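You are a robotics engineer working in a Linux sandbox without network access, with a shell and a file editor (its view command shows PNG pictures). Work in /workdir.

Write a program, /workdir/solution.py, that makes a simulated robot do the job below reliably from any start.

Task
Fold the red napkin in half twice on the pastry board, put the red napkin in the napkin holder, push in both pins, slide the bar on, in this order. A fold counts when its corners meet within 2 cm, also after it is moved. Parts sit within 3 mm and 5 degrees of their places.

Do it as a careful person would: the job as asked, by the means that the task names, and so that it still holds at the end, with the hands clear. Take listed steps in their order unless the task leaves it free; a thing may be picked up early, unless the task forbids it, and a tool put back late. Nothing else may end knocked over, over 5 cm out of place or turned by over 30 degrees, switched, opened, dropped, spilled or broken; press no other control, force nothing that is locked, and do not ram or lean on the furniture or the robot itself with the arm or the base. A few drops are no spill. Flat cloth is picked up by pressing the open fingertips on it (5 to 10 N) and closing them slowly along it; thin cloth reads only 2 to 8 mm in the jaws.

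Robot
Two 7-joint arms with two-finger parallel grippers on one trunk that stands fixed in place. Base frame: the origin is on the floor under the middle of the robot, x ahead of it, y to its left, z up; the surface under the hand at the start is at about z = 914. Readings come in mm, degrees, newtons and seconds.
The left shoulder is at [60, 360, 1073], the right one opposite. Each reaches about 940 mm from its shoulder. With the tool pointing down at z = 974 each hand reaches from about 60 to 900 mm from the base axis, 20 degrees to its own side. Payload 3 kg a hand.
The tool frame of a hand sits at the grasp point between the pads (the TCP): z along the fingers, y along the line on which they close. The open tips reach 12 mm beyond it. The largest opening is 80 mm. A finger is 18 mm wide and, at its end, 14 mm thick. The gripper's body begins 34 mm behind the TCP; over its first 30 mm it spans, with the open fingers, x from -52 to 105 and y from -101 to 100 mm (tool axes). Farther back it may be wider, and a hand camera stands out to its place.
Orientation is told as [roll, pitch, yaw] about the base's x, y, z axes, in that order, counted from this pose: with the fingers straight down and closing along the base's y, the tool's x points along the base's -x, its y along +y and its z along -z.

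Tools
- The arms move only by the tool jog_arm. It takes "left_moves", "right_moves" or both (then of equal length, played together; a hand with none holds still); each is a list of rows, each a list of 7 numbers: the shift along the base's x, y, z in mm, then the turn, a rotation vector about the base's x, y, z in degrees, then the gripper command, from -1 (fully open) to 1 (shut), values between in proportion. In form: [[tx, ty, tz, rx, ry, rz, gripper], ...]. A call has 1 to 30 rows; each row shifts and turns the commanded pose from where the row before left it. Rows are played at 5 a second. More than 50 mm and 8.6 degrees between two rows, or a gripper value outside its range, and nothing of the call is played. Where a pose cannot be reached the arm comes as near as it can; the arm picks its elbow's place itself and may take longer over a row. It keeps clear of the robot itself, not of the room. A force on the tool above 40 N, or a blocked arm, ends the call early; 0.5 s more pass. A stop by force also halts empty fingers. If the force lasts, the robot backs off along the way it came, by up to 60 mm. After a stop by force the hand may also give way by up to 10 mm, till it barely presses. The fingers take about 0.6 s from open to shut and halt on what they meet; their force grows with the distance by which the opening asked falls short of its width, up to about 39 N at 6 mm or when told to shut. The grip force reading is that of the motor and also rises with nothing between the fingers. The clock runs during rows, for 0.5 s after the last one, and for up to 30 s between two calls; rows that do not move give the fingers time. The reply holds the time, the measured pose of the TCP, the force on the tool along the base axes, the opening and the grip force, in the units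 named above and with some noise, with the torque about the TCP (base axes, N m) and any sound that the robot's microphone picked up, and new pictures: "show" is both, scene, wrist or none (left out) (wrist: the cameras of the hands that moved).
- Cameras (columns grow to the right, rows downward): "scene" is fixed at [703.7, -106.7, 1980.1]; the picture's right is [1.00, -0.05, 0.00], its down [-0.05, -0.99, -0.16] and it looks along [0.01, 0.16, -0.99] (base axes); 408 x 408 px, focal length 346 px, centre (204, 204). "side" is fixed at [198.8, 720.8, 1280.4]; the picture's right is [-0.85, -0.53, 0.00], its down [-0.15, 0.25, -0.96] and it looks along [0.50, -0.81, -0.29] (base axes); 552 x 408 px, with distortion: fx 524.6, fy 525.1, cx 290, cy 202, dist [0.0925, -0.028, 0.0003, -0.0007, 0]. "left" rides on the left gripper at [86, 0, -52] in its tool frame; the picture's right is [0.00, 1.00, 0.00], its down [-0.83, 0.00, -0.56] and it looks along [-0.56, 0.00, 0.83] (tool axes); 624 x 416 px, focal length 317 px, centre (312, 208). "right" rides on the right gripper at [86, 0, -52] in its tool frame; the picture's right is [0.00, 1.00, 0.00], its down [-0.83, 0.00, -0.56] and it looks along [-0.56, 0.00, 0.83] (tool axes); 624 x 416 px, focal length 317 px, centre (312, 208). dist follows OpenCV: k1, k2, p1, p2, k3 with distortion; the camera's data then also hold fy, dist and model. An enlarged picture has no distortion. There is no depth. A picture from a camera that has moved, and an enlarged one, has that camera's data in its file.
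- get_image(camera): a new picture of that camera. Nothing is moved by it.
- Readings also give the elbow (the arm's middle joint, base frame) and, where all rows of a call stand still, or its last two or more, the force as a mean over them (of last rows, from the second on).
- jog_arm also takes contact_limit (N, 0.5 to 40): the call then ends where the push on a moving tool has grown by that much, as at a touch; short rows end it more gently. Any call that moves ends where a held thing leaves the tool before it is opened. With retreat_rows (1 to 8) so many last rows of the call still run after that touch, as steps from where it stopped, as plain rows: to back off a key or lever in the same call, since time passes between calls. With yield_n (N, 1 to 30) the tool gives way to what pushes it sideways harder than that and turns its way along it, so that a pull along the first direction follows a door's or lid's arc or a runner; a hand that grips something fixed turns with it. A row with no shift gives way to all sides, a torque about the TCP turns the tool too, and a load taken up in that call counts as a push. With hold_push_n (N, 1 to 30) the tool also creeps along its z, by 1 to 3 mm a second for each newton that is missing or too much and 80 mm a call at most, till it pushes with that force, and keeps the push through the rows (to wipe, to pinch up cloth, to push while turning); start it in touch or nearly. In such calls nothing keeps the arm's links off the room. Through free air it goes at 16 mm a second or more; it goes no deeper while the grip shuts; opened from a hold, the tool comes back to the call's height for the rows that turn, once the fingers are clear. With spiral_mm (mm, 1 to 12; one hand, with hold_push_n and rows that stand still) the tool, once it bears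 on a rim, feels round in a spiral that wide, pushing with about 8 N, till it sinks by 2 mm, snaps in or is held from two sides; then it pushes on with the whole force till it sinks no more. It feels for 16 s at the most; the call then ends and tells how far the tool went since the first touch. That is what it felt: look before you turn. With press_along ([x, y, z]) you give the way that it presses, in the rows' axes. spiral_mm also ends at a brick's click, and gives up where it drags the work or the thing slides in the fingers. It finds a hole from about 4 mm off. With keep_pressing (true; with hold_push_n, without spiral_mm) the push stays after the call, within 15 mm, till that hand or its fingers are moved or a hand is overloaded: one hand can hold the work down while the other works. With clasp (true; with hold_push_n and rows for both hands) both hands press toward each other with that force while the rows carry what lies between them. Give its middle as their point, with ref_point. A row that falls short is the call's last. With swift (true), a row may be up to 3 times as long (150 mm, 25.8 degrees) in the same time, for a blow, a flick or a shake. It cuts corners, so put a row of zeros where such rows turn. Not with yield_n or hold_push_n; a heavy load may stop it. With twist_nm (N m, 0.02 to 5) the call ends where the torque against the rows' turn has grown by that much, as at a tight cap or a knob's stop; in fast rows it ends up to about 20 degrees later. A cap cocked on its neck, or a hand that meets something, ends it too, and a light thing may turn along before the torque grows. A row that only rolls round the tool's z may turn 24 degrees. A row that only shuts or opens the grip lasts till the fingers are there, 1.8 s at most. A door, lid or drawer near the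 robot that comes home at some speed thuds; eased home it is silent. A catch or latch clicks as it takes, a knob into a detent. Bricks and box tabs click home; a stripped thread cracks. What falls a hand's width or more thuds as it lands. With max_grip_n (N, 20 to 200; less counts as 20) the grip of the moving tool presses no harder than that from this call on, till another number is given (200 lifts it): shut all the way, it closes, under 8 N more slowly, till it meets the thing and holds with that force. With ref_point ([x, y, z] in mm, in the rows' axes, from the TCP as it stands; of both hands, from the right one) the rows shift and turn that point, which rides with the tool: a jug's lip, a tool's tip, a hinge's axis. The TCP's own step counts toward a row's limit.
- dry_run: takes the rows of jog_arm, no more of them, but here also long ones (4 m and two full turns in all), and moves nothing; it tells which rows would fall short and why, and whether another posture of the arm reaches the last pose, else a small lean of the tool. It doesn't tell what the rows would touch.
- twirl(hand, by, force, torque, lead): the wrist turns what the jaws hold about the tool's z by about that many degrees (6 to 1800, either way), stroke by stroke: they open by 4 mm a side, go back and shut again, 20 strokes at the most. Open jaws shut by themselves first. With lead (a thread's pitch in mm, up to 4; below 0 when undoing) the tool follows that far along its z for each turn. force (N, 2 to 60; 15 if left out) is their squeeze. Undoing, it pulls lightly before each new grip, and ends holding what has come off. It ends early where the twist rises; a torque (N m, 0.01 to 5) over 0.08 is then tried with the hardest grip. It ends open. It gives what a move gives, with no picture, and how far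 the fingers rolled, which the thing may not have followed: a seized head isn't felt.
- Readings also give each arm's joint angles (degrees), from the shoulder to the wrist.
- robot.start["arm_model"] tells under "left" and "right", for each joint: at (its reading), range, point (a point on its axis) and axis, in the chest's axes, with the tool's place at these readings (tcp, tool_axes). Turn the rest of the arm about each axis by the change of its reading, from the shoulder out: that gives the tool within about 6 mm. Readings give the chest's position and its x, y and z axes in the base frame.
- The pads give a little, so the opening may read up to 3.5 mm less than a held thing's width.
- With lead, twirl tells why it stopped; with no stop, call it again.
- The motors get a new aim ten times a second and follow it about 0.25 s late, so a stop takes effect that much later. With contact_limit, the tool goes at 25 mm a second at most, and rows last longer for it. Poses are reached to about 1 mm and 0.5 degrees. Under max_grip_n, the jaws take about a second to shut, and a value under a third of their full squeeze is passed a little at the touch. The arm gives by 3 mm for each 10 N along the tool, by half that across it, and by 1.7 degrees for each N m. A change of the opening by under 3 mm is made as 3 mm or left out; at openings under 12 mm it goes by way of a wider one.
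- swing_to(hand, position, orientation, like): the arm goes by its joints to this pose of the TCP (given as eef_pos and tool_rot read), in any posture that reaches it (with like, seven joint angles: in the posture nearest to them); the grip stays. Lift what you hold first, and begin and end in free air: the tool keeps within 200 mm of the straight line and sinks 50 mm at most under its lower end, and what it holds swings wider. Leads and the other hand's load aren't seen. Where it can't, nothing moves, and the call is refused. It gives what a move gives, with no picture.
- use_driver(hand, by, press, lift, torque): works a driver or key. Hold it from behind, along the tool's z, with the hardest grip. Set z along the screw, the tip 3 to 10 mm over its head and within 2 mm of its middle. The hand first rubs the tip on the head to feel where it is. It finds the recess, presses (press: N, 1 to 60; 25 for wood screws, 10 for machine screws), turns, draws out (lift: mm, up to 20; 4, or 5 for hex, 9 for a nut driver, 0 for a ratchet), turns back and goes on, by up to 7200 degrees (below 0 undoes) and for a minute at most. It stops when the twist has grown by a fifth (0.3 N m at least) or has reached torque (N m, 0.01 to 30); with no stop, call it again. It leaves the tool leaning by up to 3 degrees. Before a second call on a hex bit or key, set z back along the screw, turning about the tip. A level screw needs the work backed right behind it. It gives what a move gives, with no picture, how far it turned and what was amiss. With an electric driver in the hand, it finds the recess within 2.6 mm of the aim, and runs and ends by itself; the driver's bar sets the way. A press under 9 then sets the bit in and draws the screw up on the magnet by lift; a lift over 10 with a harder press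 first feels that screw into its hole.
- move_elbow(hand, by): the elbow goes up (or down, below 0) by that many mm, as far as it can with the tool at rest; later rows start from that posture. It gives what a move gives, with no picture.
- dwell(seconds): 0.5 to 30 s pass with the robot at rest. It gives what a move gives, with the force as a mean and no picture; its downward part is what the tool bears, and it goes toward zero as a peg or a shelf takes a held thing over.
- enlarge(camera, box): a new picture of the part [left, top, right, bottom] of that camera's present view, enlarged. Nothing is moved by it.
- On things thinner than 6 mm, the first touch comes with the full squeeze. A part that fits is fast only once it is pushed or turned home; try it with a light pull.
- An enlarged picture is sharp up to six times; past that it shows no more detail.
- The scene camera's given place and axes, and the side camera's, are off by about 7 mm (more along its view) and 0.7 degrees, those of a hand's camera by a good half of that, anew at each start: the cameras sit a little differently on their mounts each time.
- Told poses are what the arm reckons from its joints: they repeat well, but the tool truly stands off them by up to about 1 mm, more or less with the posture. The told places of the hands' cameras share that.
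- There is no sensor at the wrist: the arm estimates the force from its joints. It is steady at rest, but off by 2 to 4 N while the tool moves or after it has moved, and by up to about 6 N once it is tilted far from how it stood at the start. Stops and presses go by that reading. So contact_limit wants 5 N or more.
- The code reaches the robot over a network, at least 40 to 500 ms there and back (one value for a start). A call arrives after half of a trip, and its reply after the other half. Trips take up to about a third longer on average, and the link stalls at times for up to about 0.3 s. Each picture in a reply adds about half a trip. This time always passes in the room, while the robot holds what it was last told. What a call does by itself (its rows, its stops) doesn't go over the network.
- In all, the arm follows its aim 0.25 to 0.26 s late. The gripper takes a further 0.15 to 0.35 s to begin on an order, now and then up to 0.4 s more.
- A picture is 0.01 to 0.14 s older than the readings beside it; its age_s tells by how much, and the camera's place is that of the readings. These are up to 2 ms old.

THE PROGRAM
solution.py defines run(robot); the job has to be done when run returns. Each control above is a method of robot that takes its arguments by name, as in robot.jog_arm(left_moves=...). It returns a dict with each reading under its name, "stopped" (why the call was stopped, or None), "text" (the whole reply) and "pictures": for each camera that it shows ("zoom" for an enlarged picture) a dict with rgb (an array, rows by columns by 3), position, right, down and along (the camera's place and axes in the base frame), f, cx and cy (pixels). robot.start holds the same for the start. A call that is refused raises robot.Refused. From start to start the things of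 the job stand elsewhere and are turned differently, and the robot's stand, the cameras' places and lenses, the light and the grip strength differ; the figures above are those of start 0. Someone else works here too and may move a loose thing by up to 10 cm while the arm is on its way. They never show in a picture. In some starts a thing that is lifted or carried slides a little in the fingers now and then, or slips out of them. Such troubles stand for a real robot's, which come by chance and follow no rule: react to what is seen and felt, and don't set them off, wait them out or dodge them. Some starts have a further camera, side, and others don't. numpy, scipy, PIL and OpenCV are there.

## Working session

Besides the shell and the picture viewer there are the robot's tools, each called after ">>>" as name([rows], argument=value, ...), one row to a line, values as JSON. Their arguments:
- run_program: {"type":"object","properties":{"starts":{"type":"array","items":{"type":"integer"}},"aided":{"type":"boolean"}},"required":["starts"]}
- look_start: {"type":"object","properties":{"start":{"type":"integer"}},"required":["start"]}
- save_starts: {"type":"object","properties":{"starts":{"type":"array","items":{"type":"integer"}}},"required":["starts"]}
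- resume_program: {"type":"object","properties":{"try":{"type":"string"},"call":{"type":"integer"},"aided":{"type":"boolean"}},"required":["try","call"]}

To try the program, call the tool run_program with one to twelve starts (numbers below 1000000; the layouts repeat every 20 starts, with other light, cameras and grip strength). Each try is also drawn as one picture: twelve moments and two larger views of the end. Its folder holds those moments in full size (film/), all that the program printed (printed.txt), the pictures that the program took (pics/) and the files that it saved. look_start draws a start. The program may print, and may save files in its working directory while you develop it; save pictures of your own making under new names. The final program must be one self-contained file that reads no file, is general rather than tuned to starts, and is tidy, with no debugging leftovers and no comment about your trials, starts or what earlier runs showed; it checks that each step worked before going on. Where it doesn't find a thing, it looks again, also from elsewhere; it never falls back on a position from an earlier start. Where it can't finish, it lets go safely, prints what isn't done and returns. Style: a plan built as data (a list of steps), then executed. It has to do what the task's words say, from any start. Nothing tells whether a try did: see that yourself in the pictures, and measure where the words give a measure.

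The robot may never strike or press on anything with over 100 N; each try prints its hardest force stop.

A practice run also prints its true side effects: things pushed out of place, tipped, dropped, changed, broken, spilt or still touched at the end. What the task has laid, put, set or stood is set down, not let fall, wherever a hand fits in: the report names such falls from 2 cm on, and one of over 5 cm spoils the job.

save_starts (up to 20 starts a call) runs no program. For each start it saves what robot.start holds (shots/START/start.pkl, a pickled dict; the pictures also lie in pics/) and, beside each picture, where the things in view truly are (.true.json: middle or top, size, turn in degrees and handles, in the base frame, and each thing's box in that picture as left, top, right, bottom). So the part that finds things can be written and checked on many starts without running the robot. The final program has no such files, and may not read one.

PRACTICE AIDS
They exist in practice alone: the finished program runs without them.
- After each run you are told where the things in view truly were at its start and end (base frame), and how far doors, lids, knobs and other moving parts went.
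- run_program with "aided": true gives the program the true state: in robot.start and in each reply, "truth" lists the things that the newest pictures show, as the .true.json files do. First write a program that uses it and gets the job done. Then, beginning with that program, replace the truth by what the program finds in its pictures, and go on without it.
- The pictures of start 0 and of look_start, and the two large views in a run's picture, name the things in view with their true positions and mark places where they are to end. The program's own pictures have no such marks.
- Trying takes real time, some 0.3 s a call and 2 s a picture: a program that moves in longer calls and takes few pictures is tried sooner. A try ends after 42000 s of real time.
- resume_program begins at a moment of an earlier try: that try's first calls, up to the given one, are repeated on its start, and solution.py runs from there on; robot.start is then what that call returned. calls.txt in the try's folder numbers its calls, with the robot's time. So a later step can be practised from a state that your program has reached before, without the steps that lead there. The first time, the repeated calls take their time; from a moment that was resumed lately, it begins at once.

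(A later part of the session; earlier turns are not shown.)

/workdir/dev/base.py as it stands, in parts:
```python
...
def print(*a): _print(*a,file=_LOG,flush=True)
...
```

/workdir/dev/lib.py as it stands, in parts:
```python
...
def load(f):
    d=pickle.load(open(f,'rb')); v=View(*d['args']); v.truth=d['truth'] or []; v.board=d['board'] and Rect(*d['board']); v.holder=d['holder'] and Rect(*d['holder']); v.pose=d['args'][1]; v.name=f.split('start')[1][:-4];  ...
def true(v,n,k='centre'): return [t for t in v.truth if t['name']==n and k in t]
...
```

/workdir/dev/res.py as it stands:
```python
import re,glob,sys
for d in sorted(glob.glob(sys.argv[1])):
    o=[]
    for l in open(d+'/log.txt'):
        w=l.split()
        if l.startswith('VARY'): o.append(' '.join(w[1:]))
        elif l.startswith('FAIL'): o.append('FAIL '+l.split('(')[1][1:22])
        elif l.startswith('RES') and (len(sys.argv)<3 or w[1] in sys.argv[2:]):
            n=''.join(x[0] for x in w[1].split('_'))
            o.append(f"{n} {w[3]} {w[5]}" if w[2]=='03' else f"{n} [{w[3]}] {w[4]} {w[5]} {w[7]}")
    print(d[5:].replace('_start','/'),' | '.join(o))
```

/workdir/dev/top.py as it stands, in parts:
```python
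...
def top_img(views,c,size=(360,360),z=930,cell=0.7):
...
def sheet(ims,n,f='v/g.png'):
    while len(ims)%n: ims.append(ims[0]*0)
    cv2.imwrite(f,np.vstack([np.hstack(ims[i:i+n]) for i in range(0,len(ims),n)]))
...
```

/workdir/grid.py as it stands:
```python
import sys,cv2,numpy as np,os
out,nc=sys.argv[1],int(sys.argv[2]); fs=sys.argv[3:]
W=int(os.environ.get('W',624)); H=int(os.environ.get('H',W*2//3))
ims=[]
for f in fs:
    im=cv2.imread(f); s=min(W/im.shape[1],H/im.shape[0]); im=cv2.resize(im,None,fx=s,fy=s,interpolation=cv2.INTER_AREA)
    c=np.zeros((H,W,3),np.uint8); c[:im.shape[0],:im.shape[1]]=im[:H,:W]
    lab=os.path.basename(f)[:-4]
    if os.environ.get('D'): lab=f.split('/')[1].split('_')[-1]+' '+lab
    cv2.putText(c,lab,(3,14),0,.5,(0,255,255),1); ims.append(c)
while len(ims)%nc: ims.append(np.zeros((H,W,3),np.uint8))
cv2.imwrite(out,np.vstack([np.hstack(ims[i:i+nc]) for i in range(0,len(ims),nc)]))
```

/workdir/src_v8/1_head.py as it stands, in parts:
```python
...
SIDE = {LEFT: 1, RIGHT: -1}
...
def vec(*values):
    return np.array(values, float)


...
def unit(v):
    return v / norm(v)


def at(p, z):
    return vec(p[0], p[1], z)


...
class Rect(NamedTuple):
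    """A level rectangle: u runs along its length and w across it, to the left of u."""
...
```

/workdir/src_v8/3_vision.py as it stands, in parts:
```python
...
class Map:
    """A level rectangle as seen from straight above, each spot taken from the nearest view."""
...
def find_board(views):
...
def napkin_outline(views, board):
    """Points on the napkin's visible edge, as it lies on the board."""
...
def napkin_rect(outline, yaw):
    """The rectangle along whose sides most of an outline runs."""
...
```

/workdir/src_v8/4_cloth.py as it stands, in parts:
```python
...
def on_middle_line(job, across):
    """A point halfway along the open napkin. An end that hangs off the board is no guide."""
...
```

```bash
cd /workdir && cut -c1-220 runs/057_start27/log.txt | head -90; python3 dev/res.py 'runs/057*'; D=1 W=390 python3 grid.py v/g.png 3 runs/057_start27/s_p022.png runs/057_start27/s_p024.png runs/057_start27/s_p026.png runs/057_start27/s_p028.png runs/057_start27/s_fold_once.png runs/057_start27/v015_measures_r.png runs/057_start27/v014_measures_l.png runs/057_start27/v034_measures_l.png runs/057_start27/v035_measures_r.png
```

```text
VARY 0
      T red napkin 602,110,920 606,-171,927 902,-176,927 898,118,927 top 943.0 open 0.98
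      T pastry board 784,-22,926 y-93.0
      T napkin holder 690,-350,922 y0.0
      T weight bar 572,313,923 y88.0 t0; 
      T brass pin 673,274,946 y-74.0 t0; 721,288,946 y-74.0 t0; 
      T bottle stopper 661,203,924 y-174.0 t81; 
      T pin block 697,281,924 y16.0 t0; 
STEP calibrate the hand cameras call 0
ACT calibrate
  #1 t=2.0/7 | l 559.8,230.2,1149.7 r0,0,0 F-1.8,-2.2,0.8 g80.0 | r 559.4,-230.8,1150.4 r0,0,-0 F-0.6,0,-0.3 g80.0  
    view v002_calibrate_l
    view v003_calibrate_r
  #4 t=5.4/9 | l 659.8,190.2,1029.5 r-0,20,-60 F-1.4,0.5,-0.7 g80.0 | r 660,-190.2,1030.1 r0,20,60 F-2.1,1.1,-2 g80.0  
    view v005_calibrate_l
    view v006_calibrate_r
  #7 t=7.6/5 | l 699.7,209.7,1059.8 r-0,0,-70 F-1.8,-1.8,0.3 g80.0 | r 699.3,-209.5,1060.4 r0,-0,70 F0,0.5,-0.1 g80.0  
    view v008_calibrate_l
    view v009_calibrate_r
  #10 t=12.0/11 | l 659.5,190.5,1020 r0,0,-150 F-1.1,-0.7,1.2 g80.0 | r 659.8,-189.7,1019.8 r0,0,150 F-1.2,1,-0.7 g80.0  
    view v011_calibrate_l
    view v012_calibrate_r
STEP fold the napkin in half call 12
ACT measures
  #13 t=19.3/20 | l 699.6,130.6,1130 r-0,0,-90 F-1,0.1,0.1 g80.0 | r 699.6,-129.6,1130.7 r0,0,90 F-1.7,-0.8,-1 g80.0  
    view v014_measures_l
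    view v015_measures_r
    = find_board [783.2,-22.2 yaw -3.1 350x350]
    = napkin_rect [750.6,-30.3 yaw 1.0 294x284]
GOAL measures False [750.6,-30.3 yaw 1.0 294x284]
ACT fold_once
  #16 t=22.4/8 | l 745.4,67.6,983 r0,0,-89 F-0.7,-1.9,-1 g38.2 | r 753,-127,983.4 r0,0,91 F-1.5,-0.4,-0.4 g38.1  
    view v017_fold_once_r
    = agreement 0.9
  #18 t=24.1/6 | l 745.3,67.3,944.1 r0,0,-89 F-0.5,-0.4,0.2 g38.2 | r 752.9,-127.5,944.4 r0,0,91 F-2.1,1.2,1.2 g38.1  
  #19 t=25.4/12 | l 745.3,67.2,938.5 r0,-0,-89 F-1,-0.1,4.5 g38.2 | r 753,-126.8,939.8 r0,0,91 F-3.9,0.2,5.4 g38.1  
  #20 t=26.4/14 | l 745.3,67.2,938.4 r0,-0,-89 F-1.6,0.2,7.2 g38.2 | r 753.1,-126.8,939.7 r-0,0,91 F-4.5,-0.4,8.6 g38.1  
  #21 t=32.3/104 | l 745.6,67.2,938.5 r0,-0,-89 F-0.2,-0.7,7.1 g1.9 | r 753.4,-126.7,939.7 r0,-0,91 F-1.5,1.8,8.4 g1.9  
  #22 t=33.7/25 | l 745.2,67.2,954.4 r0,-0,-89 F-0.9,-1.1,-1.1 g1.8 | r 753.3,-127.4,955 r0,-0,91 F1.4,0.2,0.1 g1.9  
      T red napkin 617,119,932 627,-177,927 885,-176,927 874,122,927 top 964.0 open 0.87
HELD f [1.8, 1.9] 03 -257,-3,5 12 -258,-1,0 32 -11,298,0 z 6,1,1,1
  #24 t=37.2/53 | l 810.3,86.9,1080.4 r12,0,-93 F-1.8,0.2,0.3 g1.9 | r 799.7,-117.6,1080.3 r-12,-0,87 F-1.2,1.3,-1.2 g1.9  
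      T red napkin 777,140,961 795,-154,933 797,-159,933 815,136,951 top 1087.0 open 0.14
HELD f [1.9, 1.9] 03 -38,4,10 12 -2,5,0 32 18,295,18 z 35,7,7,25
  #26 t=39.8/33 | l 743.7,90.3,1054.2 r4,-0,-93 F-0.1,-0.7,0.7 g1.8 | r 734.2,-113.9,1054.5 r-4,0,87 F-0.7,1.6,-1.8 g1.9  
      T red napkin 741,148,935 777,-146,927 784,-163,927 770,129,927 top 1061.0 open 0.23
HELD f [1.8, 1.9] 03 -29,19,8 12 -7,17,0 32 -14,292,0 z 9,1,1,1
  #28 t=43.8/61 | l 634.6,96.7,946.9 r12,0,-93 F1.1,-0.4,1.4 g1.8 | r 625.2,-107.9,947.3 r-12,-0,87 F0,-1,1.7 g1.9  
      T red napkin 735,153,927 760,-143,927 759,-161,927 768,137,927 top 954.0 open 0.49
HELD f [1.8, 1.9] 03 -33,16,0 12 1,18,0 32 9,298,0 z 1,1,1,1
  #30 t=46.0/20 | l 634.5,96.6,946.9 r12,0,-93 F0.8,-0.2,1.2 g49.8 | r 625.2,-107.6,947.1 r-12,-0,87 F0.2,-1.3,1.5 g49.4  
  #31 t=47.5/11 | l 622.8,97,996.4 r12,0,-93 F0.4,0.1,0.4 g49.8 | r 613,-107.3,996.7 r-12,-0,87 F-0.3,2,0.7 g49.4  
      T red napkin 736,153,927 760,-143,927 759,-161,927 771,136,927 top 947.0 open 0.51
RES fold_once 03 -35,17,0 12 1,18,0
ACT measures
  #33 t=49.8/6 | l 698.8,131.8,1130 r-0,0,-90 F-1.6,-1,0.9 g79.7 | r 699.6,-129.3,1130.8 r0,0,90 F-0.5,0.6,-1.3 g79.5  
    view v034_measures_l
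    view v035_measures_r
    = find_board [782.9,-22.3 yaw -3.2 350x350]
    = napkin_rect [690.9,-6.3 yaw -2.5 148x301]
GOAL measures True [690.9,-6.3 yaw -2.5 148x301]
STEP fold the napkin in half again call 35
ACT measures
GOAL measures False [690.9,-6.3 yaw -2.5 148x301]
ACT fold_again
  #36 t=54.2/11 | l 598.9,331.2,1090.8 r0,0,-90 F-0.6,-0.6,1.3 g79.7 | r 690.6,-6,974.2 r-0,0,-2 F-1.5,1.4,-1.8 g79.5  
    view v037_fold_again_r
    = agreement 0.7
  #38 t=55.8/8 | r 690,-5.5,945.2 r-0,0,-2 F0.2,-1.7,0.3 g79.5  
  #39 t=57.1/15 | r 690.3,-5.4,940 r0,-0,-2 F-1.8,-0.5,5.7 g79.5  
  #40 t=58.1/13 | r 690.7,-5.3,939.9 r0,-0,-2 F-2.8,0.2,8.6 g79.5  
  #41 t=60.7/36 | r 691.1,-5.2,939.8 r0,-0,-2 F-0.7,-0.7,9 g54.7  
  #42 t=62.0/15 | r 690.1,-6.2,954.2 r0,0,-2 F0.1,0.8,-0.9 g54.4  
  #43 t=63.2/7 | r 690.7,-5.4,945.3 r0,0,-2 F-1.3,1.1,-0.7 g20.3  
  #44 t=64.5/13 | r 691,-5.5,940 r0,0,-2 F-0.1,1.4,6 g20.3  
  #45 t=66.7/38 | r 691.1,-5.7,940.2 r0,-0,-2 F-0.7,1.5,6.5 g1.8  
  #46 t=69.7/50 | r 690.3,-6,1061.7 r-0,-0,-2 F-0.5,2,-0.1 g1.8  
      T red napkin 730,141,927 753,-126,927 775,-21,927 775,20,927 top 1061.0 open 0.32
HELD f [1.8] 03 -45,121,0 12 -22,-105,0 32 0,41,0 z 1,1,1,1
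  #48 t=74.2/64 | r 700.6,-53.3,1062.3 r0,-0,3 F-1.7,2,-1 g1.8  
      T red napkin 680,122,927 644,-74,927 777,-15,928 772,7,927 top 1061.0 open 0.26
HELD f [1.8] 03 -92,115,0 12 -133,-59,-1 32 -5,22,-1 z 1,1,2,1
  #50 t=78.2/55 | r 706,-157.1,946.9 r12,-0,3 F-0.9,0.6,0.7 g1.8  
      T red napkin 648,76,927 648,-90,926 778,-22,928 776,-18,929 top 961.0 open 0.34
HELD f [1.8] 03 -128,94,-2 12 -130,-68,-2 32 -2,4,1 z 1,0,2,3
  #52 t=80.1/20 | r 706.3,-157.3,947.2 r12,-0,3 F-0.5,0.3,0.2 g50.1  
  #53 t=81.7/5 | r 706.8,-169.4,997.1 r12,-0,3 F-1,1,-0.9 g50.1  
      T red napkin 648,76,927 648,-90,927 778,-22,928 776,-18,929 top 960.0 open 0.35
RES fold_again 03 -128,94,-2 12 -130,-68,-1
ACT measures
057/105 0 | fo -4,1,0 -4,3,0 | fa [26] -9,18,0 -16,20,0 -8,20,1 | cn [21] -8,12,2 -15,14,1 -7,13,3 | sf [20] -7,11,2 -15,13,1 -6,12,3
057/106 10 | fo -4,1,0 -4,1,0 | fa [15] -7,8,2 -13,7,1 -8,11,2 | cn [12] -4,7,2 -10,7,1 -4,9,3 | sf [12] -4,7,2 -10,7,1 -4,7,3
057/21 0 | fo -3,1,0 -4,3,0 | fa [12] -4,6,2 -11,5,1 -6,9,2 | cn [9] -2,6,2 -7,5,1 -2,7,3 | sf [9] -2,6,2 -7,5,1 -2,7,3
057/26 10 | fo -3,0,0 -4,2,0 | fa [14] -7,7,2 -12,6,1 -9,10,2 | cn [12] -5,7,2 -10,6,1 -6,9,3 | sf [12] -5,7,2 -10,6,1 -6,7,3
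057/27 0 | fo -35,17,0 1,18,0 | fa -128,94,-2 -130,-68,-1 | FAIL the napkin does not l | fa -128,94,-2 -130,-68,-1 | FAIL the napkin does not l | fa -128,94,-2 -130,-68,-1
057/33 0 | fo -3,1,0 -5,2,0 | fa [12] -4,8,2 -10,6,1 -5,10,3 | cn [10] -3,6,2 -9,5,1 -4,7,3 | sf [9] -3,5,2 -8,4,1 -3,5,3
057/35 0 | fo -3,2,0 -4,2,0 | fa [15] -6,9,2 -12,9,1 -7,12,2 | cn [12] -4,7,2 -10,7,1 -4,8,3 | sf [11] -3,7,2 -9,7,1 -3,7,3
057/42 10 | fo -3,1,0 -5,1,0 | fa [16] -9,11,2 -14,8,1 -10,12,3 | cn [12] -5,8,2 -10,7,1 -5,9,3 | sf [12] -5,8,2 -10,7,1 -5,8,3
057/48 10 | fo -3,1,0 -4,3,0 | fa [13] -4,6,2 -12,4,1 -5,8,2 | cn [11] -2,4,2 -10,4,1 -3,6,3 | sf [10] -1,5,2 -9,4,1 -2,6,3
057/50 10 | fo -2,1,0 -3,3,0 | fa [13] -6,8,2 -10,7,1 -7,10,3 | cn [9] -4,6,2 -8,4,1 -4,7,3 | sf [9] -4,6,2 -8,4,1 -5,7,3
057/54 10 | fo -4,1,-1 -4,2,0 | fa [19] -8,10,2 -17,8,1 -11,13,2 | cn [18] -6,12,2 -14,12,1 -6,14,3 | sf [19] -6,12,2 -14,13,1 -7,14,3
057/67 0 | fo -3,1,0 -4,3,0 | fa [13] -6,7,2 -10,6,1 -7,10,3 | cn [9] -4,6,2 -7,5,1 -4,8,3 | sf [9] -3,6,2 -7,5,1 -4,7,3
```

View /workdir/v/g.png

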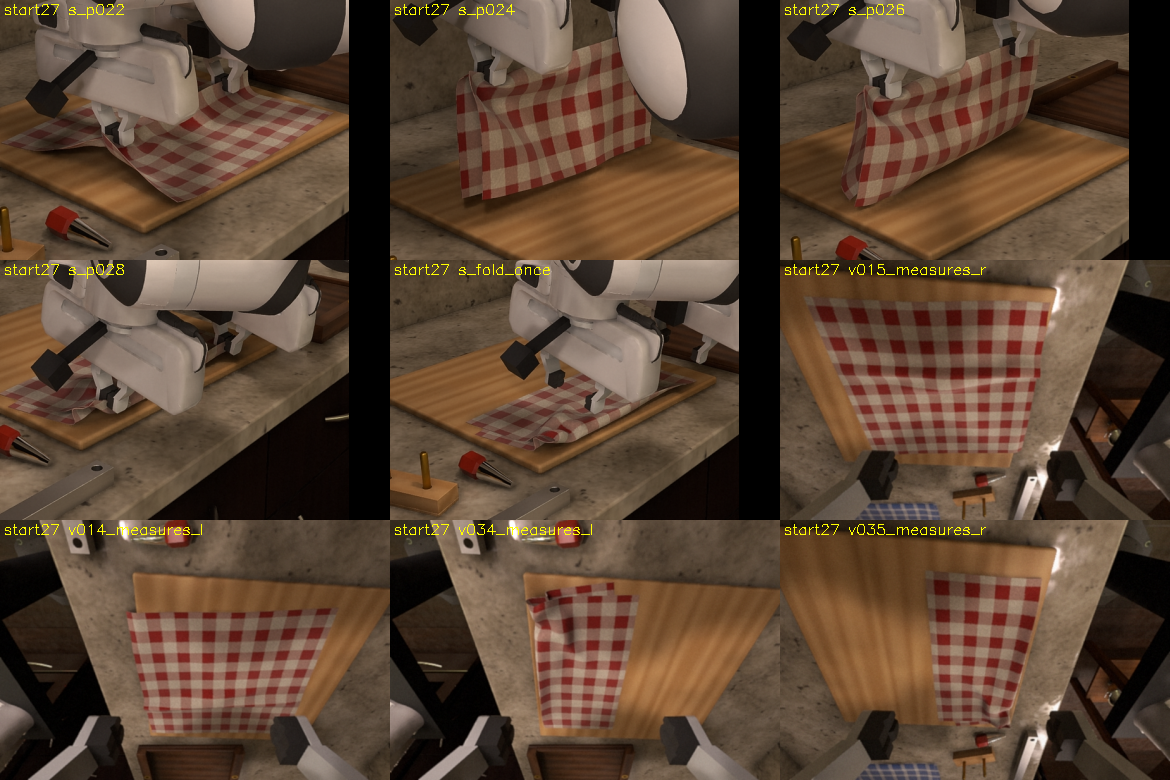

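```bash
cd /workdir && cat dev/g3.py; python3 dev/g3.py 'runs/057*' 2>&1 | tail -15; grep -n "def napkin_outline" -A45 src/3_vision.py
```

```text
import re,glob,sys,numpy as np
def nums(s): return np.array([float(x) for x in s.split(',')])
for d in sorted(sum([glob.glob(a) for a in sys.argv[1:]],[])):
    try: L=open(d+'/log.txt').read().splitlines()
    except: continue
    o=[];act=None;C=None
    for i,l in enumerate(L):
        if l.startswith('ACT'): act=l.split()[1]; n=0
        if 'T red napkin' in l: C=np.array([nums(x) for x in l.split()[3:7]])
        if l.startswith('  #') and act in('fold_once','fold_again') and C is not None:
            n+=1
            if n==3:
                P={m[0]:nums(m[1]) for m in re.findall(r'\| (\w) (\S+)',l)}
                if act=='fold_once' and len(P)==2:
                    for h,a,b,c in (('l',3,0,2),('r',2,1,3)):
                        w=(C[c]-C[a])[:2]; w/=np.linalg.norm(w); u=np.array([w[1],-w[0]]); u*=-np.sign(u[0])
                        e=(C[b]-C[a])[:2]; e/=np.linalg.norm(e); q=(P[h]-C[a])[:2]
                        o.append(f"{h} {149-q@u:+.0f} in{abs(e[0]*q[1]-e[1]*q[0]):.0f}")
                elif act=='fold_again':
                    a,b=(C[0]+C[3])/2,(C[1]+C[2])/2; w=(a-b)[:2]; w/=np.linalg.norm(w); q=(P['r']-(a+b)/2)[:2]
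                    o.append(f"y{q@w:+.1f} x{q@[w[1],-w[0]]:.0f}")
            if act=='fold_again' and 3<=n<=9:
                m=re.search(r'r \S+,(\S+) r\S+ F\S+,(\S+) g(\S+)',l)
                if m and float(m[1])<950 and float(m[3])<70 and n<10: o.append(f"{float(m[1])-900:.1f}/{m[2]}/{m[3]}")
        if l.startswith('HELD') and act=='fold_again' and n<10:
            n=99; m=re.search(r'03 (\S+) 12 (\S+)',l); o.append(f"in{nums(m[1])[1]-nums(m[2])[1]:.0f}")
        if l.startswith('RES') and 'fold' in l:
            w=l.split(); o.append(f"{w[3]} |" if w[2]=='03' else f"[{w[3]}] |")
    if o: print(d[5:].replace('_start','/'),' '.join(o))
057/105 l +0 in47 r +1 in47 -4,1,0 | y+0.2 x-74 39.5/7.8/56.2 44.6/0.7/19.9 39.6/5.2/19.9 39.6/8.5/19.9 [26] |
057/106 l +2 in46 r +2 in46 -4,1,0 | y+0.5 x-60 39.8/8/55.4 45.1/-0.1/20.2 39.7/7.1/20.2 39.7/6.4/4.0 [15] |
057/21 l -0 in45 r +0 in48 -3,1,0 | y+0.2 x-72 39.8/9.2/55.2 43.8/2.6/20.0 39.8/8.9/20.0 39.8/8.8/2.8 in-17 [12] |
057/26 l +2 in49 r -0 in45 -3,0,0 | y-1.2 x-61 40.3/8.3/55.0 44.9/1.6/19.8 40.0/8/19.8 40.0/7.4/3.1 [14] |
057/27 l -4 in47 r +1 in47 -35,17,0 | y-0.3 x-66 39.8/9/54.7 45.3/-0.7/20.3 40.0/6/20.3 40.2/6.5/1.8 -128,94,-2 | -128,94,-2 | y-114.9 x-14 -128,94,-2 | y-114.6 x-14
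057/33 l -0 in45 r +1 in47 -3,1,0 | y-0.2 x-73 39.9/6.9/55.4 44.5/1.1/20.1 39.9/8.2/20.1 39.9/7.4/4.0 in-14 [12] |
057/35 l +0 in47 r -0 in46 -3,2,0 | y-1.1 x-72 39.7/9.6/55.1 43.9/-0.1/19.5 39.6/7/19.5 39.6/5.6/3.4 [15] |
057/42 l +0 in48 r -2 in44 -3,1,0 | y-1.4 x-61 39.1/7.6/55.4 45.4/0.3/20.1 39.0/5.3/20.1 39.0/6.8/20.1 39.0/6.5/4.6 [16] |
057/48 l -1 in47 r +2 in47 -3,1,0 | y-1.7 x-62 40.1/7/55.3 44.1/1.8/19.9 39.9/7.7/19.9 39.9/9.6/19.9 39.9/8.8/4.5 [13] |
057/50 l -0 in47 r +0 in48 -2,1,0 | y+1.7 x-64 40.4/5.8/54.8 44.3/1.2/19.5 40.6/9.9/19.6 40.6/6.8/2.9 in-20 [13] |
057/54 l +2 in46 r +0 in46 -4,1,-1 | y-1.1 x-61 39.7/7.5/54.7 43.7/0.2/19.6 39.6/9.2/19.6 39.6/8.4/3.8 in-15 [19] |
057/67 l -1 in46 r +2 in46 -3,1,0 | y-1.6 x-72 40.0/7.3/55.7 45.1/-0.8/20.5 40.1/6.7/20.5 40.1/6.3/4.4 [13] |
181:def napkin_outline(views, board):
182-    """Points on the napkin's visible edge, as it lies on the board."""
183-    top = Map(views, Rect(board.point(0, 0, 2), board.yaw, BOARD_SIZE + 220, BOARD_SIZE + 220))
184-    checks = red_checks(top)
185-    plain = (top.seen & ~yellowish(top) & (board.margin(top.points) > 6)
186-             & (cv2.distanceTransform(np.uint8(~checks), cv2.DIST_L2, 3) < 50))
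187-    cloth = morph(morph(dyed_cloth(top) | plain, cv2.MORPH_CLOSE, 3), cv2.MORPH_OPEN, 3)
188-    parts = [part for part in patches(cloth, 2000) if np.count_nonzero(part & checks) > 400]
189-    if not parts:
190-        raise Failed("the napkin is not in view")
191-    contours, _ = cv2.findContours(np.uint8(parts[0]), cv2.RETR_EXTERNAL, cv2.CHAIN_APPROX_NONE)
192-    x, y = max(contours, key=len)[:, 0].T
193-    visible = morph(top.seen, cv2.MORPH_ERODE, 5)[y, x]
194-    if not visible.any():
195-        raise Failed("the napkin's edge is not in view")
196-    return top.points[y[visible], x[visible]]
197-
198-
199-def napkin_rect(outline, yaw):
200-    """The rectangle along whose sides most of an outline runs."""
201-    box = bounding_rect(outline, yaw)
202-
203-    def rect(p):
204-        return Rect(box.point(p[0], p[1]), box.yaw + p[2], box.length + p[3], box.width + p[4])
205-
206-    return rect(least_squares(lambda p: np.r_[rect(p).margin(outline), 0.1 * p], np.zeros(5),
207-                              loss="cauchy", f_scale=3).x)
208-
209-
210-def find_checks(views, near, yaw):
211-    """The field of red checks on the folded napkin. Its centre is their centre of area."""
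212-    top = Map(views, Rect(near, yaw, 440, 440))
213-    checks = morph(red_checks(top), cv2.MORPH_OPEN, 7)
214-    fields = patches(morph(checks, cv2.MORPH_DILATE, 37), 10000)
215-    if not fields:
216-        raise Failed("the napkin is not in view")
217-    points = top.points[checks & fields[0]]
218-    return bounding_rect(points, yaw)._replace(centre=points.mean(0))
219-
220-
221-def agreement(earlier, later, area):
222-    """How alike the napkin's pattern is in two sets of views, from -1 to 1."""
223-    maps = [Map(views, area, 2) for views in (earlier, later)]
224-    both = maps[0].seen & maps[1].seen
225-    return float(np.corrcoef([(m.red - m.yellow)[both] for m in maps])[0, 1])
226-
```

```bash
cd /workdir && ls dev; cat dev/top.py; sed -n 1,110p src/3_vision.py
```

```text
b1.py
b2.py
b3.py
b4.py
b5.py
b6.py
b7.py
b8.py
bars.pkl
base.py
cal.py
centre.py
col.py
e1.py
e10.py
e11.py
e2.py
e3.py
e4.py
e5.py
e6.py
e7.py
e8.py
e9.py
ed.py
f2.py
fq.py
g2.py
g3.py
lib.py
res.py
spy.py
sv.py
t1.py
t2.py
t3.py
t4.py
t5.py
t6.py
tab.py
tab2.py
top.py
vary.py
vary0.py
vary1.py
vary19.py
vary24.py
vary26.py
exec(open('/workdir/dev/lib.py').read())
def top_img(views,c,size=(360,360),z=930,cell=0.7):
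    a,b=np.meshgrid(np.arange(size[1]/2,-size[1]/2,-cell),np.arange(size[0]/2,-size[0]/2,-cell))
    P=np.dstack([c[0]+b,c[1]+a,np.full(a.shape,z)])
    out=np.zeros(P.shape,np.uint8); best=np.full(a.shape,np.inf)
    for v in views:
        u,w=v.pixel(P).astype(np.float32).transpose(2,0,1)
        im=cv2.remap(v.rgb,u,w,cv2.INTER_CUBIC); seen=cv2.remap(np.ones(v.rgb.shape[:2],np.uint8) if len(views)==1 else v.clear,u,w,cv2.INTER_NEAREST)>0
        d=np.where(seen,np.linalg.norm(P-v.eye,axis=2),np.inf); out[d<best]=im[d<best]; best=np.minimum(best,d)
    out=np.clip(out*(200/np.percentile(out,98)),0,255).astype(np.uint8)[:,:,::-1].copy()
    for v in views:
        for t in true(v,'red napkin','own_corners'):
            for k,p in enumerate(t['own_corners']):
                q=(int((c[1]+size[1]/2-p[1])/cell),int((c[0]+size[0]/2-p[0])/cell))
                cv2.circle(out,q,2,[(255,0,0),(0,255,0),(0,255,255),(255,0,255)][k],-1)
    cv2.putText(out,views[0].name,(2,12),0,.45,(255,255,255),1)
    return out
def sheet(ims,n,f='v/g.png'):
    while len(ims)%n: ims.append(ims[0]*0)
    cv2.imwrite(f,np.vstack([np.hstack(ims[i:i+n]) for i in range(0,len(ims),n)]))
def surveys(d,size=(340,340),cell=0.8,pat=('survey','measures','lies_')):
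    fs=[f for f in sorted(glob.glob(d+'/v*.pkl')) if any(p in f for p in pat)]; ims=[]
    for a,b in zip(fs[::2],fs[1::2]):
        vs=[load(a),load(b)]; ims.append(top_img(vs,true(vs[0],'red napkin')[0]['centre'],size,cell=cell))
    return ims
# ---------------------------------------------------------------- pictures

def tones(rgb):
    """Redness, yellowness and lightness of each pixel, as logarithms."""
    r, g, b = np.log(cv2.GaussianBlur(rgb.astype(np.float32), (0, 0), 0.8) + 4).transpose(2, 0, 1)
    return np.dstack([r - g, g - b, r])


def stone_tone(rgb):
    """The tones of the counter in a picture; all colours are judged against them."""
    t = tones(rgb).reshape(-1, 3)
    t = t[(t[:, 0] < 0.35) & (t[:, 1] > -0.05) & (t[:, 1] < 0.38) & (t[:, 2] > 3.9)]
    if len(t) < 1000:
        raise Failed("the counter is not in view")
    return np.median(t, 0)


class View:
    """A hand camera's picture, with the camera's place corrected for its mount."""

    def __init__(self, picture, pose, gap, mount=np.zeros(6), stone=np.zeros(3)):
        self.f = vec(picture["f"], picture.get("fy", picture["f"]))
        self.middle = vec(picture["cx"], picture["cy"]) - 0.5
        self.rgb = np.ascontiguousarray(picture["rgb"])
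        if "dist" in picture:
            lens = np.vstack([np.c_[np.diag(self.f), self.middle], Z])
            self.rgb = cv2.undistort(self.rgb, lens, vec(*picture["dist"]))
        self.told = (vec(*picture["position"]),
                     np.array([picture[k] for k in ("right", "down", "along")], float).T)
        self.set_mount(mount)
        self.tones = (tones(self.rgb) - stone).astype(np.float32)
        self.clear = np.ones(self.rgb.shape[:2], np.uint8)
        finger = [(-3, 14), (16, 14), (-3, -12), (5, -40), (36, -40)]
        for side in (-1, 1):
            body = np.array([(x, side * (gap / 2 + y), z) for y, z in finger for x in (-11, 11)])
            shape = self.pixel(pose[0] + body @ pose[1].T).astype(np.int32)
            cv2.fillConvexPoly(self.clear, cv2.convexHull(shape), 0)

    def set_mount(self, mount):
        eye, axes = self.told
        self.eye, self.axes = eye + axes @ mount[:3], axes @ turn(mount[3:])

    def pixel(self, points):
        d = (points - self.eye) @ self.axes
        return self.middle + self.f * d[..., :2] / np.maximum(d[..., 2:], 1)

    def point(self, pixels, z):
        d = (pixels - self.middle) / self.f @ self.axes[:, :2].T + self.axes[:, 2]
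        return self.eye + d * (z - self.eye[2]) / d[..., 2:]

    def sample(self, points):
        """The tones at a grid of points, and which of them the camera sees."""
        u, v = self.pixel(points).astype(np.float32).transpose(2, 0, 1)
        return (cv2.remap(self.tones, u, v, cv2.INTER_LINEAR, borderMode=cv2.BORDER_REPLICATE),
                cv2.remap(self.clear, u, v, cv2.INTER_NEAREST) > 0)


class Map:
    """A level rectangle as seen from straight above, each spot taken from the nearest view."""

    def __init__(self, views, area, cell=1.0):
        self.cell = cell
        along, across = np.meshgrid(np.arange(-area.length / 2, area.length / 2, cell),
                                    np.arange(-area.width / 2, area.width / 2, cell))
        self.points = area.point(along[..., None], across[..., None])
        merged = np.zeros(self.points.shape, np.float32)
        nearest = np.full(along.shape, np.inf)
        for view in views:
            colour, seen = view.sample(self.points)
            distance = np.where(seen, np.linalg.norm(self.points - view.eye, axis=2), np.inf)
            merged = np.where((distance < nearest)[..., None], colour, merged)
            nearest = np.minimum(distance, nearest)
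        self.seen = np.isfinite(nearest)
        self.tones = merged
        self.red, self.yellow, self.light = cv2.split(merged)


def morph(mask, operation, size):
    disc = cv2.getStructuringElement(cv2.MORPH_ELLIPSE, (size, size))
    return cv2.morphologyEx(mask.astype(np.uint8), operation, disc) > 0


def patches(mask, least):
    """The connected parts of a mask with at least so many cells, largest first."""
    _, labels, stats, _ = cv2.connectedComponentsWithStats(mask.astype(np.uint8))
    sizes = stats[1:, cv2.CC_STAT_AREA]
    return [labels == k + 1 for k in np.argsort(-sizes)[:20] if sizes[k] >= least]


def peaks(score, least, count, apart=9):
    """Rows and columns of the highest local maxima."""
    top = (score >= cv2.dilate(score, np.ones((apart, apart)))) & (score > least)
    cells = np.argwhere(top)[np.argsort(-score[top])[:count]]
    return cells[:, 0], cells[:, 1]


def worktop(z):
    """The stretch of counter that the arms can work on."""
    return Rect(vec(765, 0, z), 0, 510, 1300)


def matching_pixels(a, b):
    """Pairs of pixels at which two views show the same speck on the counter."""
    half, search = 14, 16
    maps = [Map([view], worktop(COUNTER + 4)) for view in (a, b)]
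    detail = [cv2.GaussianBlur(m.light - m.red, (0, 0), 1.2)
              - cv2.GaussianBlur(m.light - m.red, (0, 0), 7) for m in maps]
    both = cv2.erode((maps[0].seen & maps[1].seen).astype(np.uint8), np.ones((41, 41)))
    wide = half + search
    both = np.pad(both[wide:-wide, wide:-wide], wide)
```

```bash
cd /workdir && python3 dev/g3.py 'runs/03*' 'runs/04*' 'runs/05*' 2>&1 | grep ' l ' | awk '{print $1,$3,$6,$8}' | awk '{split($4,a,","); bad=(a[1]<-9||a[1]>9||a[2]>9||a[2]<-9)?"BAD":""; printf "%s %s %s %s; ", $1,$2,$3,bad}' | fold -w 200; echo; cat dev/lib.py; cat > dev/e12.py <<'E'
exec(open('/workdir/dev/top.py').read())
d='runs/057_start27'
vs=[load(d+'/v014_measures_l.pkl'),load(d+'/v015_measures_r.pkl')]
c=true(vs[0],'red napkin')[0]['centre']
ims=[top_img(v,c,(380,380),z=928,cell=0.7) for v in (vs[:1],vs[1:])]
b=find_board(vs); o=napkin_outline(vs,b)
for im in ims:
    for p in o[::4]: im[int((c[0]+190-p[0])/.7),int((c[1]+190-p[1])/.7)]=(0,255,0)
sheet(ims,2)
E
python3 dev/e12.py
```

```text
032/20 +5 +5 ; 032/21 +4 +4 ; 032/23 -0 -0 ; 032/26 +6 +5 ; 032/27 -1 +0 ; 032/29 -2 -1 ; 032/31 -0 +1 ; 032/33 +1 +2 BAD; 032/34 +4 +6 ; 032/35 +1 +1 ; 032/37 -0 -0 ; 032/39 -1 -1 ; 033/20 +5 +4 ; 03
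3/21 +4 +4 ; 033/23 -1 -0 ; 033/26 +6 +5 ; 033/27 -1 +0 ; 033/29 -2 -2 ; 033/31 -1 +0 ; 033/33 +0 +2 ; 033/34 +4 +6 ; 033/35 +1 +1 ; 033/37 -0 -1 ; 033/39 -1 -1 ; 034/20 +5 +5 ; 034/21 +4 +4 ; 034/23 
-0 -1 ; 034/26 +6 +5 BAD; 034/27 -1 -0 ; 034/29 -2 -2 ; 034/31 -0 -0 ; 034/33 +0 +2 ; 034/34 +5 +6 ; 034/35 +1 +2 ; 034/37 -1 -1 ; 034/39 -1 -0 ; 038/26 +6 +6 BAD; 039/40 +5 +4 ; 039/41 +4 +4 ; 039/42
 +5 +1 ; 039/44 -0 +1 ; 039/45 +1 +1 ; 039/46 +4 +5 ; 039/48 +1 +2 ; 039/50 +0 +0 ; 039/52 +4 +4 ; 039/54 +5 +5 ; 039/56 +5 +3 ; 039/66 +5 +5 ; 041/33 +1 +2 ; 041/37 -0 +0 ; 041/40 +5 +5 ; 041/42 +6 +
2 ; 041/46 +4 +4 ; 041/48 +1 +2 ; 041/52 +4 +5 ; 041/56 +4 +3 ; 041/60 +5 +5 ; 041/62 +2 +1 ; 041/67 +2 +2 ; 041/71 -0 -0 ; 052/105 -0 -0 ; 052/106 +6 +6 BAD; 052/107 -0 +0 ; 052/108 +1 +2 ; 052/111 +
1 +1 ; 052/112 +3 +4 ; 052/113 -2 -0 ; 052/116 +3 +1 ; 052/117 +1 +2 ; 052/122 +4 +2 ; 052/125 +1 +0 ; 052/145 +0 +1 ; 057/105 +0 +1 ; 057/106 +2 +2 ; 057/21 -0 +0 ; 057/26 +2 -0 ; 057/27 -4 +1 BAD; 0
57/33 -0 +1 ; 057/35 +0 -0 ; 057/42 +0 -2 ; 057/48 -1 +2 ; 057/50 -0 +0 ; 057/54 +2 +0 ; 057/67 -1 +2 ; 
import sys,pickle,glob,time
exec(''.join(open(f).read() for f in sorted(glob.glob('/workdir/src/[0-9]_*.py'))).replace('    if bar is None','    global BEST; BEST=(best,bar)\n    if bar is None'))
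np.set_printoptions(precision=1,suppress=True,linewidth=200)
def load(f):
    d=pickle.load(open(f,'rb')); v=View(*d['args']); v.truth=d['truth'] or []; v.board=d['board'] and Rect(*d['board']); v.holder=d['holder'] and Rect(*d['holder']); v.pose=d['args'][1]; v.name=f.split('start')[1][:-4]; return v
def true(v,n,k='centre'): return [t for t in v.truth if t['name']==n and k in t]
def tr(f,*a,**k):
    try: return f(*a,**k)
    except Failed as e: return None
```

View /workdir/v/g.png

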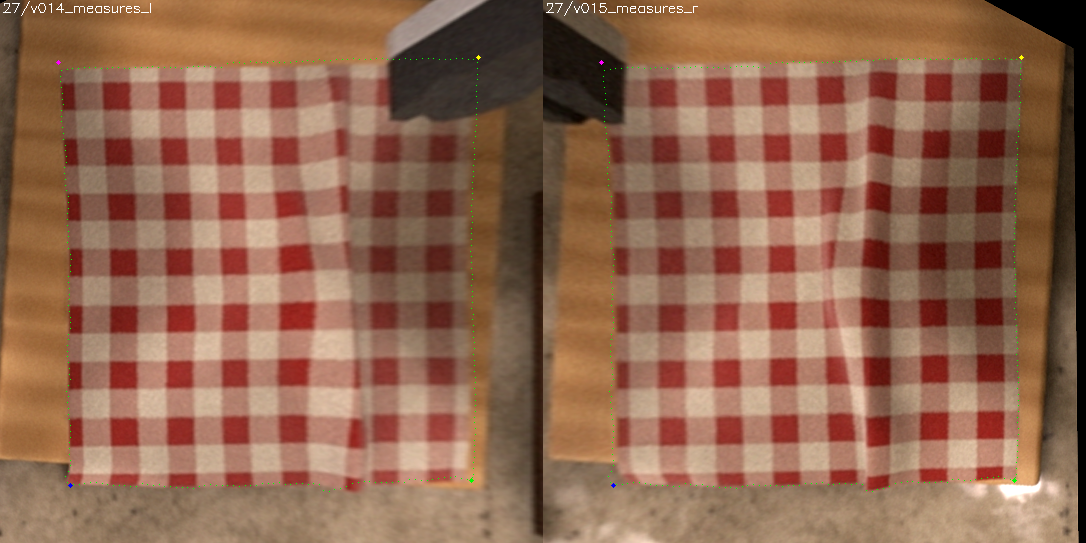

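```bash
cd /workdir && cat > dev/e13.py <<'E'
exec(open('/workdir/dev/lib.py').read())
class J: pass
def drift(earlier,later,area):
    maps=[Map(v,area) for v in (earlier,later)]
    a,b=[np.where(m.seen,m.red-m.yellow,np.nan) for m in maps]
    def score(s):
        c=np.roll(b,(-s[1],-s[0]),(0,1)); both=np.isfinite(a+c); both[:8]=both[-8:]=both[:,:8]=both[:,-8:]=False
        return np.corrcoef(a[both],c[both])[0,1]
    s=max(itertools.product(range(-7,8),repeat=2),key=score)
    return score(s),s[0]*area.u+s[1]*area.w
E=[]
for d in sorted(glob.glob('runs/039*')+glob.glob('runs/041*')+glob.glob('runs/052*')+glob.glob('runs/057*')):
    fs=sorted(glob.glob(d+'/v*.pkl'))[8:11]
    if len(fs)<3 or 'fold_once' not in fs[2]: continue
    vs=[load(f) for f in fs]; j=J(); j.board=find_board(vs[:2]); j.outline=napkin_outline(vs[:2],j.board); j.napkin=napkin_rect(j.outline,j.board.yaw)
    C=np.array(true(vs[0],'red napkin','own_corners')[0]['own_corners'],float)
    w=unit(at(C[3]-C[2],0)); u=vec(w[1],-w[0],0); o=[]
    for h in HANDS:
        p=on_middle_line(j,(j.napkin.width/2-45)*SIDE[h]); e=149+(p-C[2])@u; o.append(e)
    s,sh=drift(vs[:2],vs[2:],Rect(at(p,927),j.napkin.yaw,120,100))
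    s2,sh2=drift(vs[:1],vs[1:2],Rect(at(j.napkin.centre,927),j.napkin.yaw,160,200))
    print(d[5:],'l %.1f r %.1f -> %.1f  (%.2f dy %.0f)  r-l %.0f'%(o[0],o[1],o[1]+sh@u,s,sh@w,sh2@u)); E.append([o[0],o[1],o[1]+sh@u])
print(np.mean(E,0),np.std(E,0),np.abs(E).max(0))
E
python3 dev/e13.py; sed -n 110,180p src/3_vision.py
```

```text
041_start33 l 0.1 r 1.0 -> 1.0  (0.98 dy 0)  r-l 0
041_start37 l -0.9 r 0.2 -> 1.2  (0.98 dy 0)  r-l 0
041_start40 l 0.1 r 1.4 -> 1.4  (0.99 dy 0)  r-l 0
041_start42 l 1.2 r -2.8 -> -1.8  (0.98 dy -0)  r-l -3
041_start48 l -1.5 r 1.9 -> 1.9  (0.98 dy 0)  r-l 1
041_start52 l -1.8 r 0.9 -> 0.9  (0.98 dy 0)  r-l -0
041_start56 l 0.8 r 0.1 -> 0.1  (0.97 dy 1)  r-l -1
041_start60 l 0.9 r 1.3 -> 1.3  (0.99 dy 0)  r-l 0
041_start62 l -1.3 r -1.6 -> -0.6  (0.98 dy -0)  r-l 0
041_start67 l -0.1 r 2.5 -> 1.5  (0.97 dy 0)  r-l 0
041_start71 l -0.3 r 0.5 -> 0.5  (0.98 dy 0)  r-l 0
052_start105 l -0.4 r 1.1 -> 1.1  (0.99 dy 0)  r-l 1
052_start107 l -2.9 r 1.0 -> 1.0  (0.98 dy 0)  r-l 2
052_start108 l -0.9 r 0.7 -> 0.7  (0.98 dy 0)  r-l 0
052_start111 l 1.1 r 1.4 -> 1.4  (0.97 dy 0)  r-l 1
052_start112 l -3.7 r 0.7 -> 0.7  (0.98 dy -1)  r-l 2
052_start113 l -1.9 r 0.2 -> 0.2  (0.98 dy 0)  r-l 2
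052_start116 l -1.0 r -0.7 -> -0.7  (0.97 dy 0)  r-l 1
052_start117 l 0.5 r 2.1 -> 2.1  (0.97 dy 1)  r-l 0
052_start122 l -2.8 r -0.5 -> 0.5  (0.98 dy -0)  r-l -0
052_start125 l 0.8 r 1.1 -> 1.1  (0.98 dy 0)  r-l -1
052_start145 l -0.4 r 1.6 -> 0.6  (0.99 dy -0)  r-l 2
057_start105 l -0.3 r 1.1 -> 1.1  (0.99 dy 0)  r-l 0
057_start21 l -0.8 r -0.8 -> -0.8  (0.98 dy 1)  r-l -1
057_start27 l -4.1 r 0.7 -> 0.7  (0.97 dy -1)  r-l 2
057_start33 l 0.1 r 0.8 -> 0.8  (0.98 dy -1)  r-l -0
057_start35 l 0.9 r -0.3 -> -0.3  (0.98 dy -1)  r-l -1
057_start42 l 0.8 r -2.2 -> -2.2  (0.98 dy 0)  r-l -3
057_start48 l -1.4 r 1.8 -> 1.8  (0.98 dy 0)  r-l 0
057_start50 l -0.1 r 0.6 -> 1.6  (0.98 dy 0)  r-l -0
057_start54 l 1.5 r 0.7 -> 0.7  (0.97 dy 0)  r-l -1
057_start67 l -0.0 r 2.4 -> 1.4  (0.98 dy 0)  r-l 0
[-0.6  0.6  0.6] [1.4 1.2 1. ] [4.1 2.8 2.2]
    both = np.pad(both[wide:-wide, wide:-wide], wide)
    specks = cv2.goodFeaturesToTrack(detail[0], 250, 0.002, 14, mask=both, blockSize=9)
    pairs = []
    for x, y in [] if specks is None else specks[:, 0].astype(int):
        score = cv2.matchTemplate(detail[1][y - wide:y + wide + 1, x - wide:x + wide + 1],
                                  detail[0][y - half:y + half + 1, x - half:x + half + 1],
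                                  cv2.TM_CCOEFF_NORMED)
        j, i = np.unravel_index(score.argmax(), score.shape)
        if score[j, i] > 0.8 and 0 < i < 2 * search and 0 < j < 2 * search:
            fine = [(p - r) / (2 * (p - 2 * q + r) - 1e-9)
                    for p, q, r in (score[j, i - 1:i + 2], score[j - 1:j + 2, i])]
            spot = maps[0].points[y, x]
            pairs.append([a.pixel(spot), b.pixel(spot + at(vec(i, j) - search + fine, 0))])
    return np.reshape(pairs, (-1, 2, 2))


def triangulate(a, in_a, b, in_b):
    """Where two views' rays through pairs of pixels pass closest, and by how much they miss."""
    low, high = [(a.point(in_a, z) - b.point(in_b, z))[:, :2] for z in (COUNTER, COUNTER + 1)]
    rate = high - low
    height = -(low * rate).sum(1, keepdims=True) / ((rate * rate).sum(1, keepdims=True) + 5e-4)
    return a.point(in_a, COUNTER + height), low + rate * height


def fit_mount(views):
    """The shift and turn of a camera on its mount that make its views agree."""
    pairs = [(a, b, matching_pixels(a, b)) for a, b in itertools.combinations(views, 2)]
    if sum(len(pixels) for _, _, pixels in pairs) < 40:
        raise Failed("the hand camera's views have too little in common")

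    def misfit(mount):
        for view in views:
            view.set_mount(mount)
        errors = [0.3 * mount / vec(4, 4, 4, 0.4, 0.4, 0.4)]
        for a, b, pixels in pairs:
            points, miss = triangulate(a, pixels[:, 0], b, pixels[:, 1])
            errors += [miss.ravel(), 0.2 * np.tanh((points[:, 2] - COUNTER) / 3)]
        return np.concatenate(errors)

    return least_squares(misfit, np.zeros(6), loss="soft_l1", f_scale=0.4).x


# ---------------------------------------------------------------- finding things

def yellowish(top):
    """Wood and brass, as against cloth, steel and stone. Shade makes everything yellower."""
    return top.yellow > np.clip(0.14 - 0.14 * top.light, 0.07, 0.27)


def red_checks(top):
    return morph(top.seen & (top.red - top.yellow > 0.45), cv2.MORPH_OPEN, 5)


def dyed_cloth(top):
    """The napkin's red and pink stripes, where they are lit well enough to tell from stone."""
    dyed = (top.red - 1.3 * top.yellow > 0.13) & (top.yellow < 0.07) & (top.light > -1.3)
    return morph(dyed & top.seen, cv2.MORPH_OPEN, 5) | red_checks(top)


def find_board(views):
    top = Map(views, worktop(BOARD_TOP))
    wood = top.seen & yellowish(top) & (top.yellow - top.red > 0.02) & (top.light > -0.9)
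    wood = morph(wood, cv2.MORPH_OPEN, 7)
    for part in patches(morph(wood | dyed_cloth(top), cv2.MORPH_CLOSE, 5), 30000):
        if np.any(part & wood):
            board = bounding_rect(top.points[part & wood])
            if max(abs(board.length - BOARD_SIZE), abs(board.width - BOARD_SIZE)) < 16:
                return Rect(board.centre, board.yaw, BOARD_SIZE, BOARD_SIZE)
    raise Failed("the pastry board is not in full view")
```

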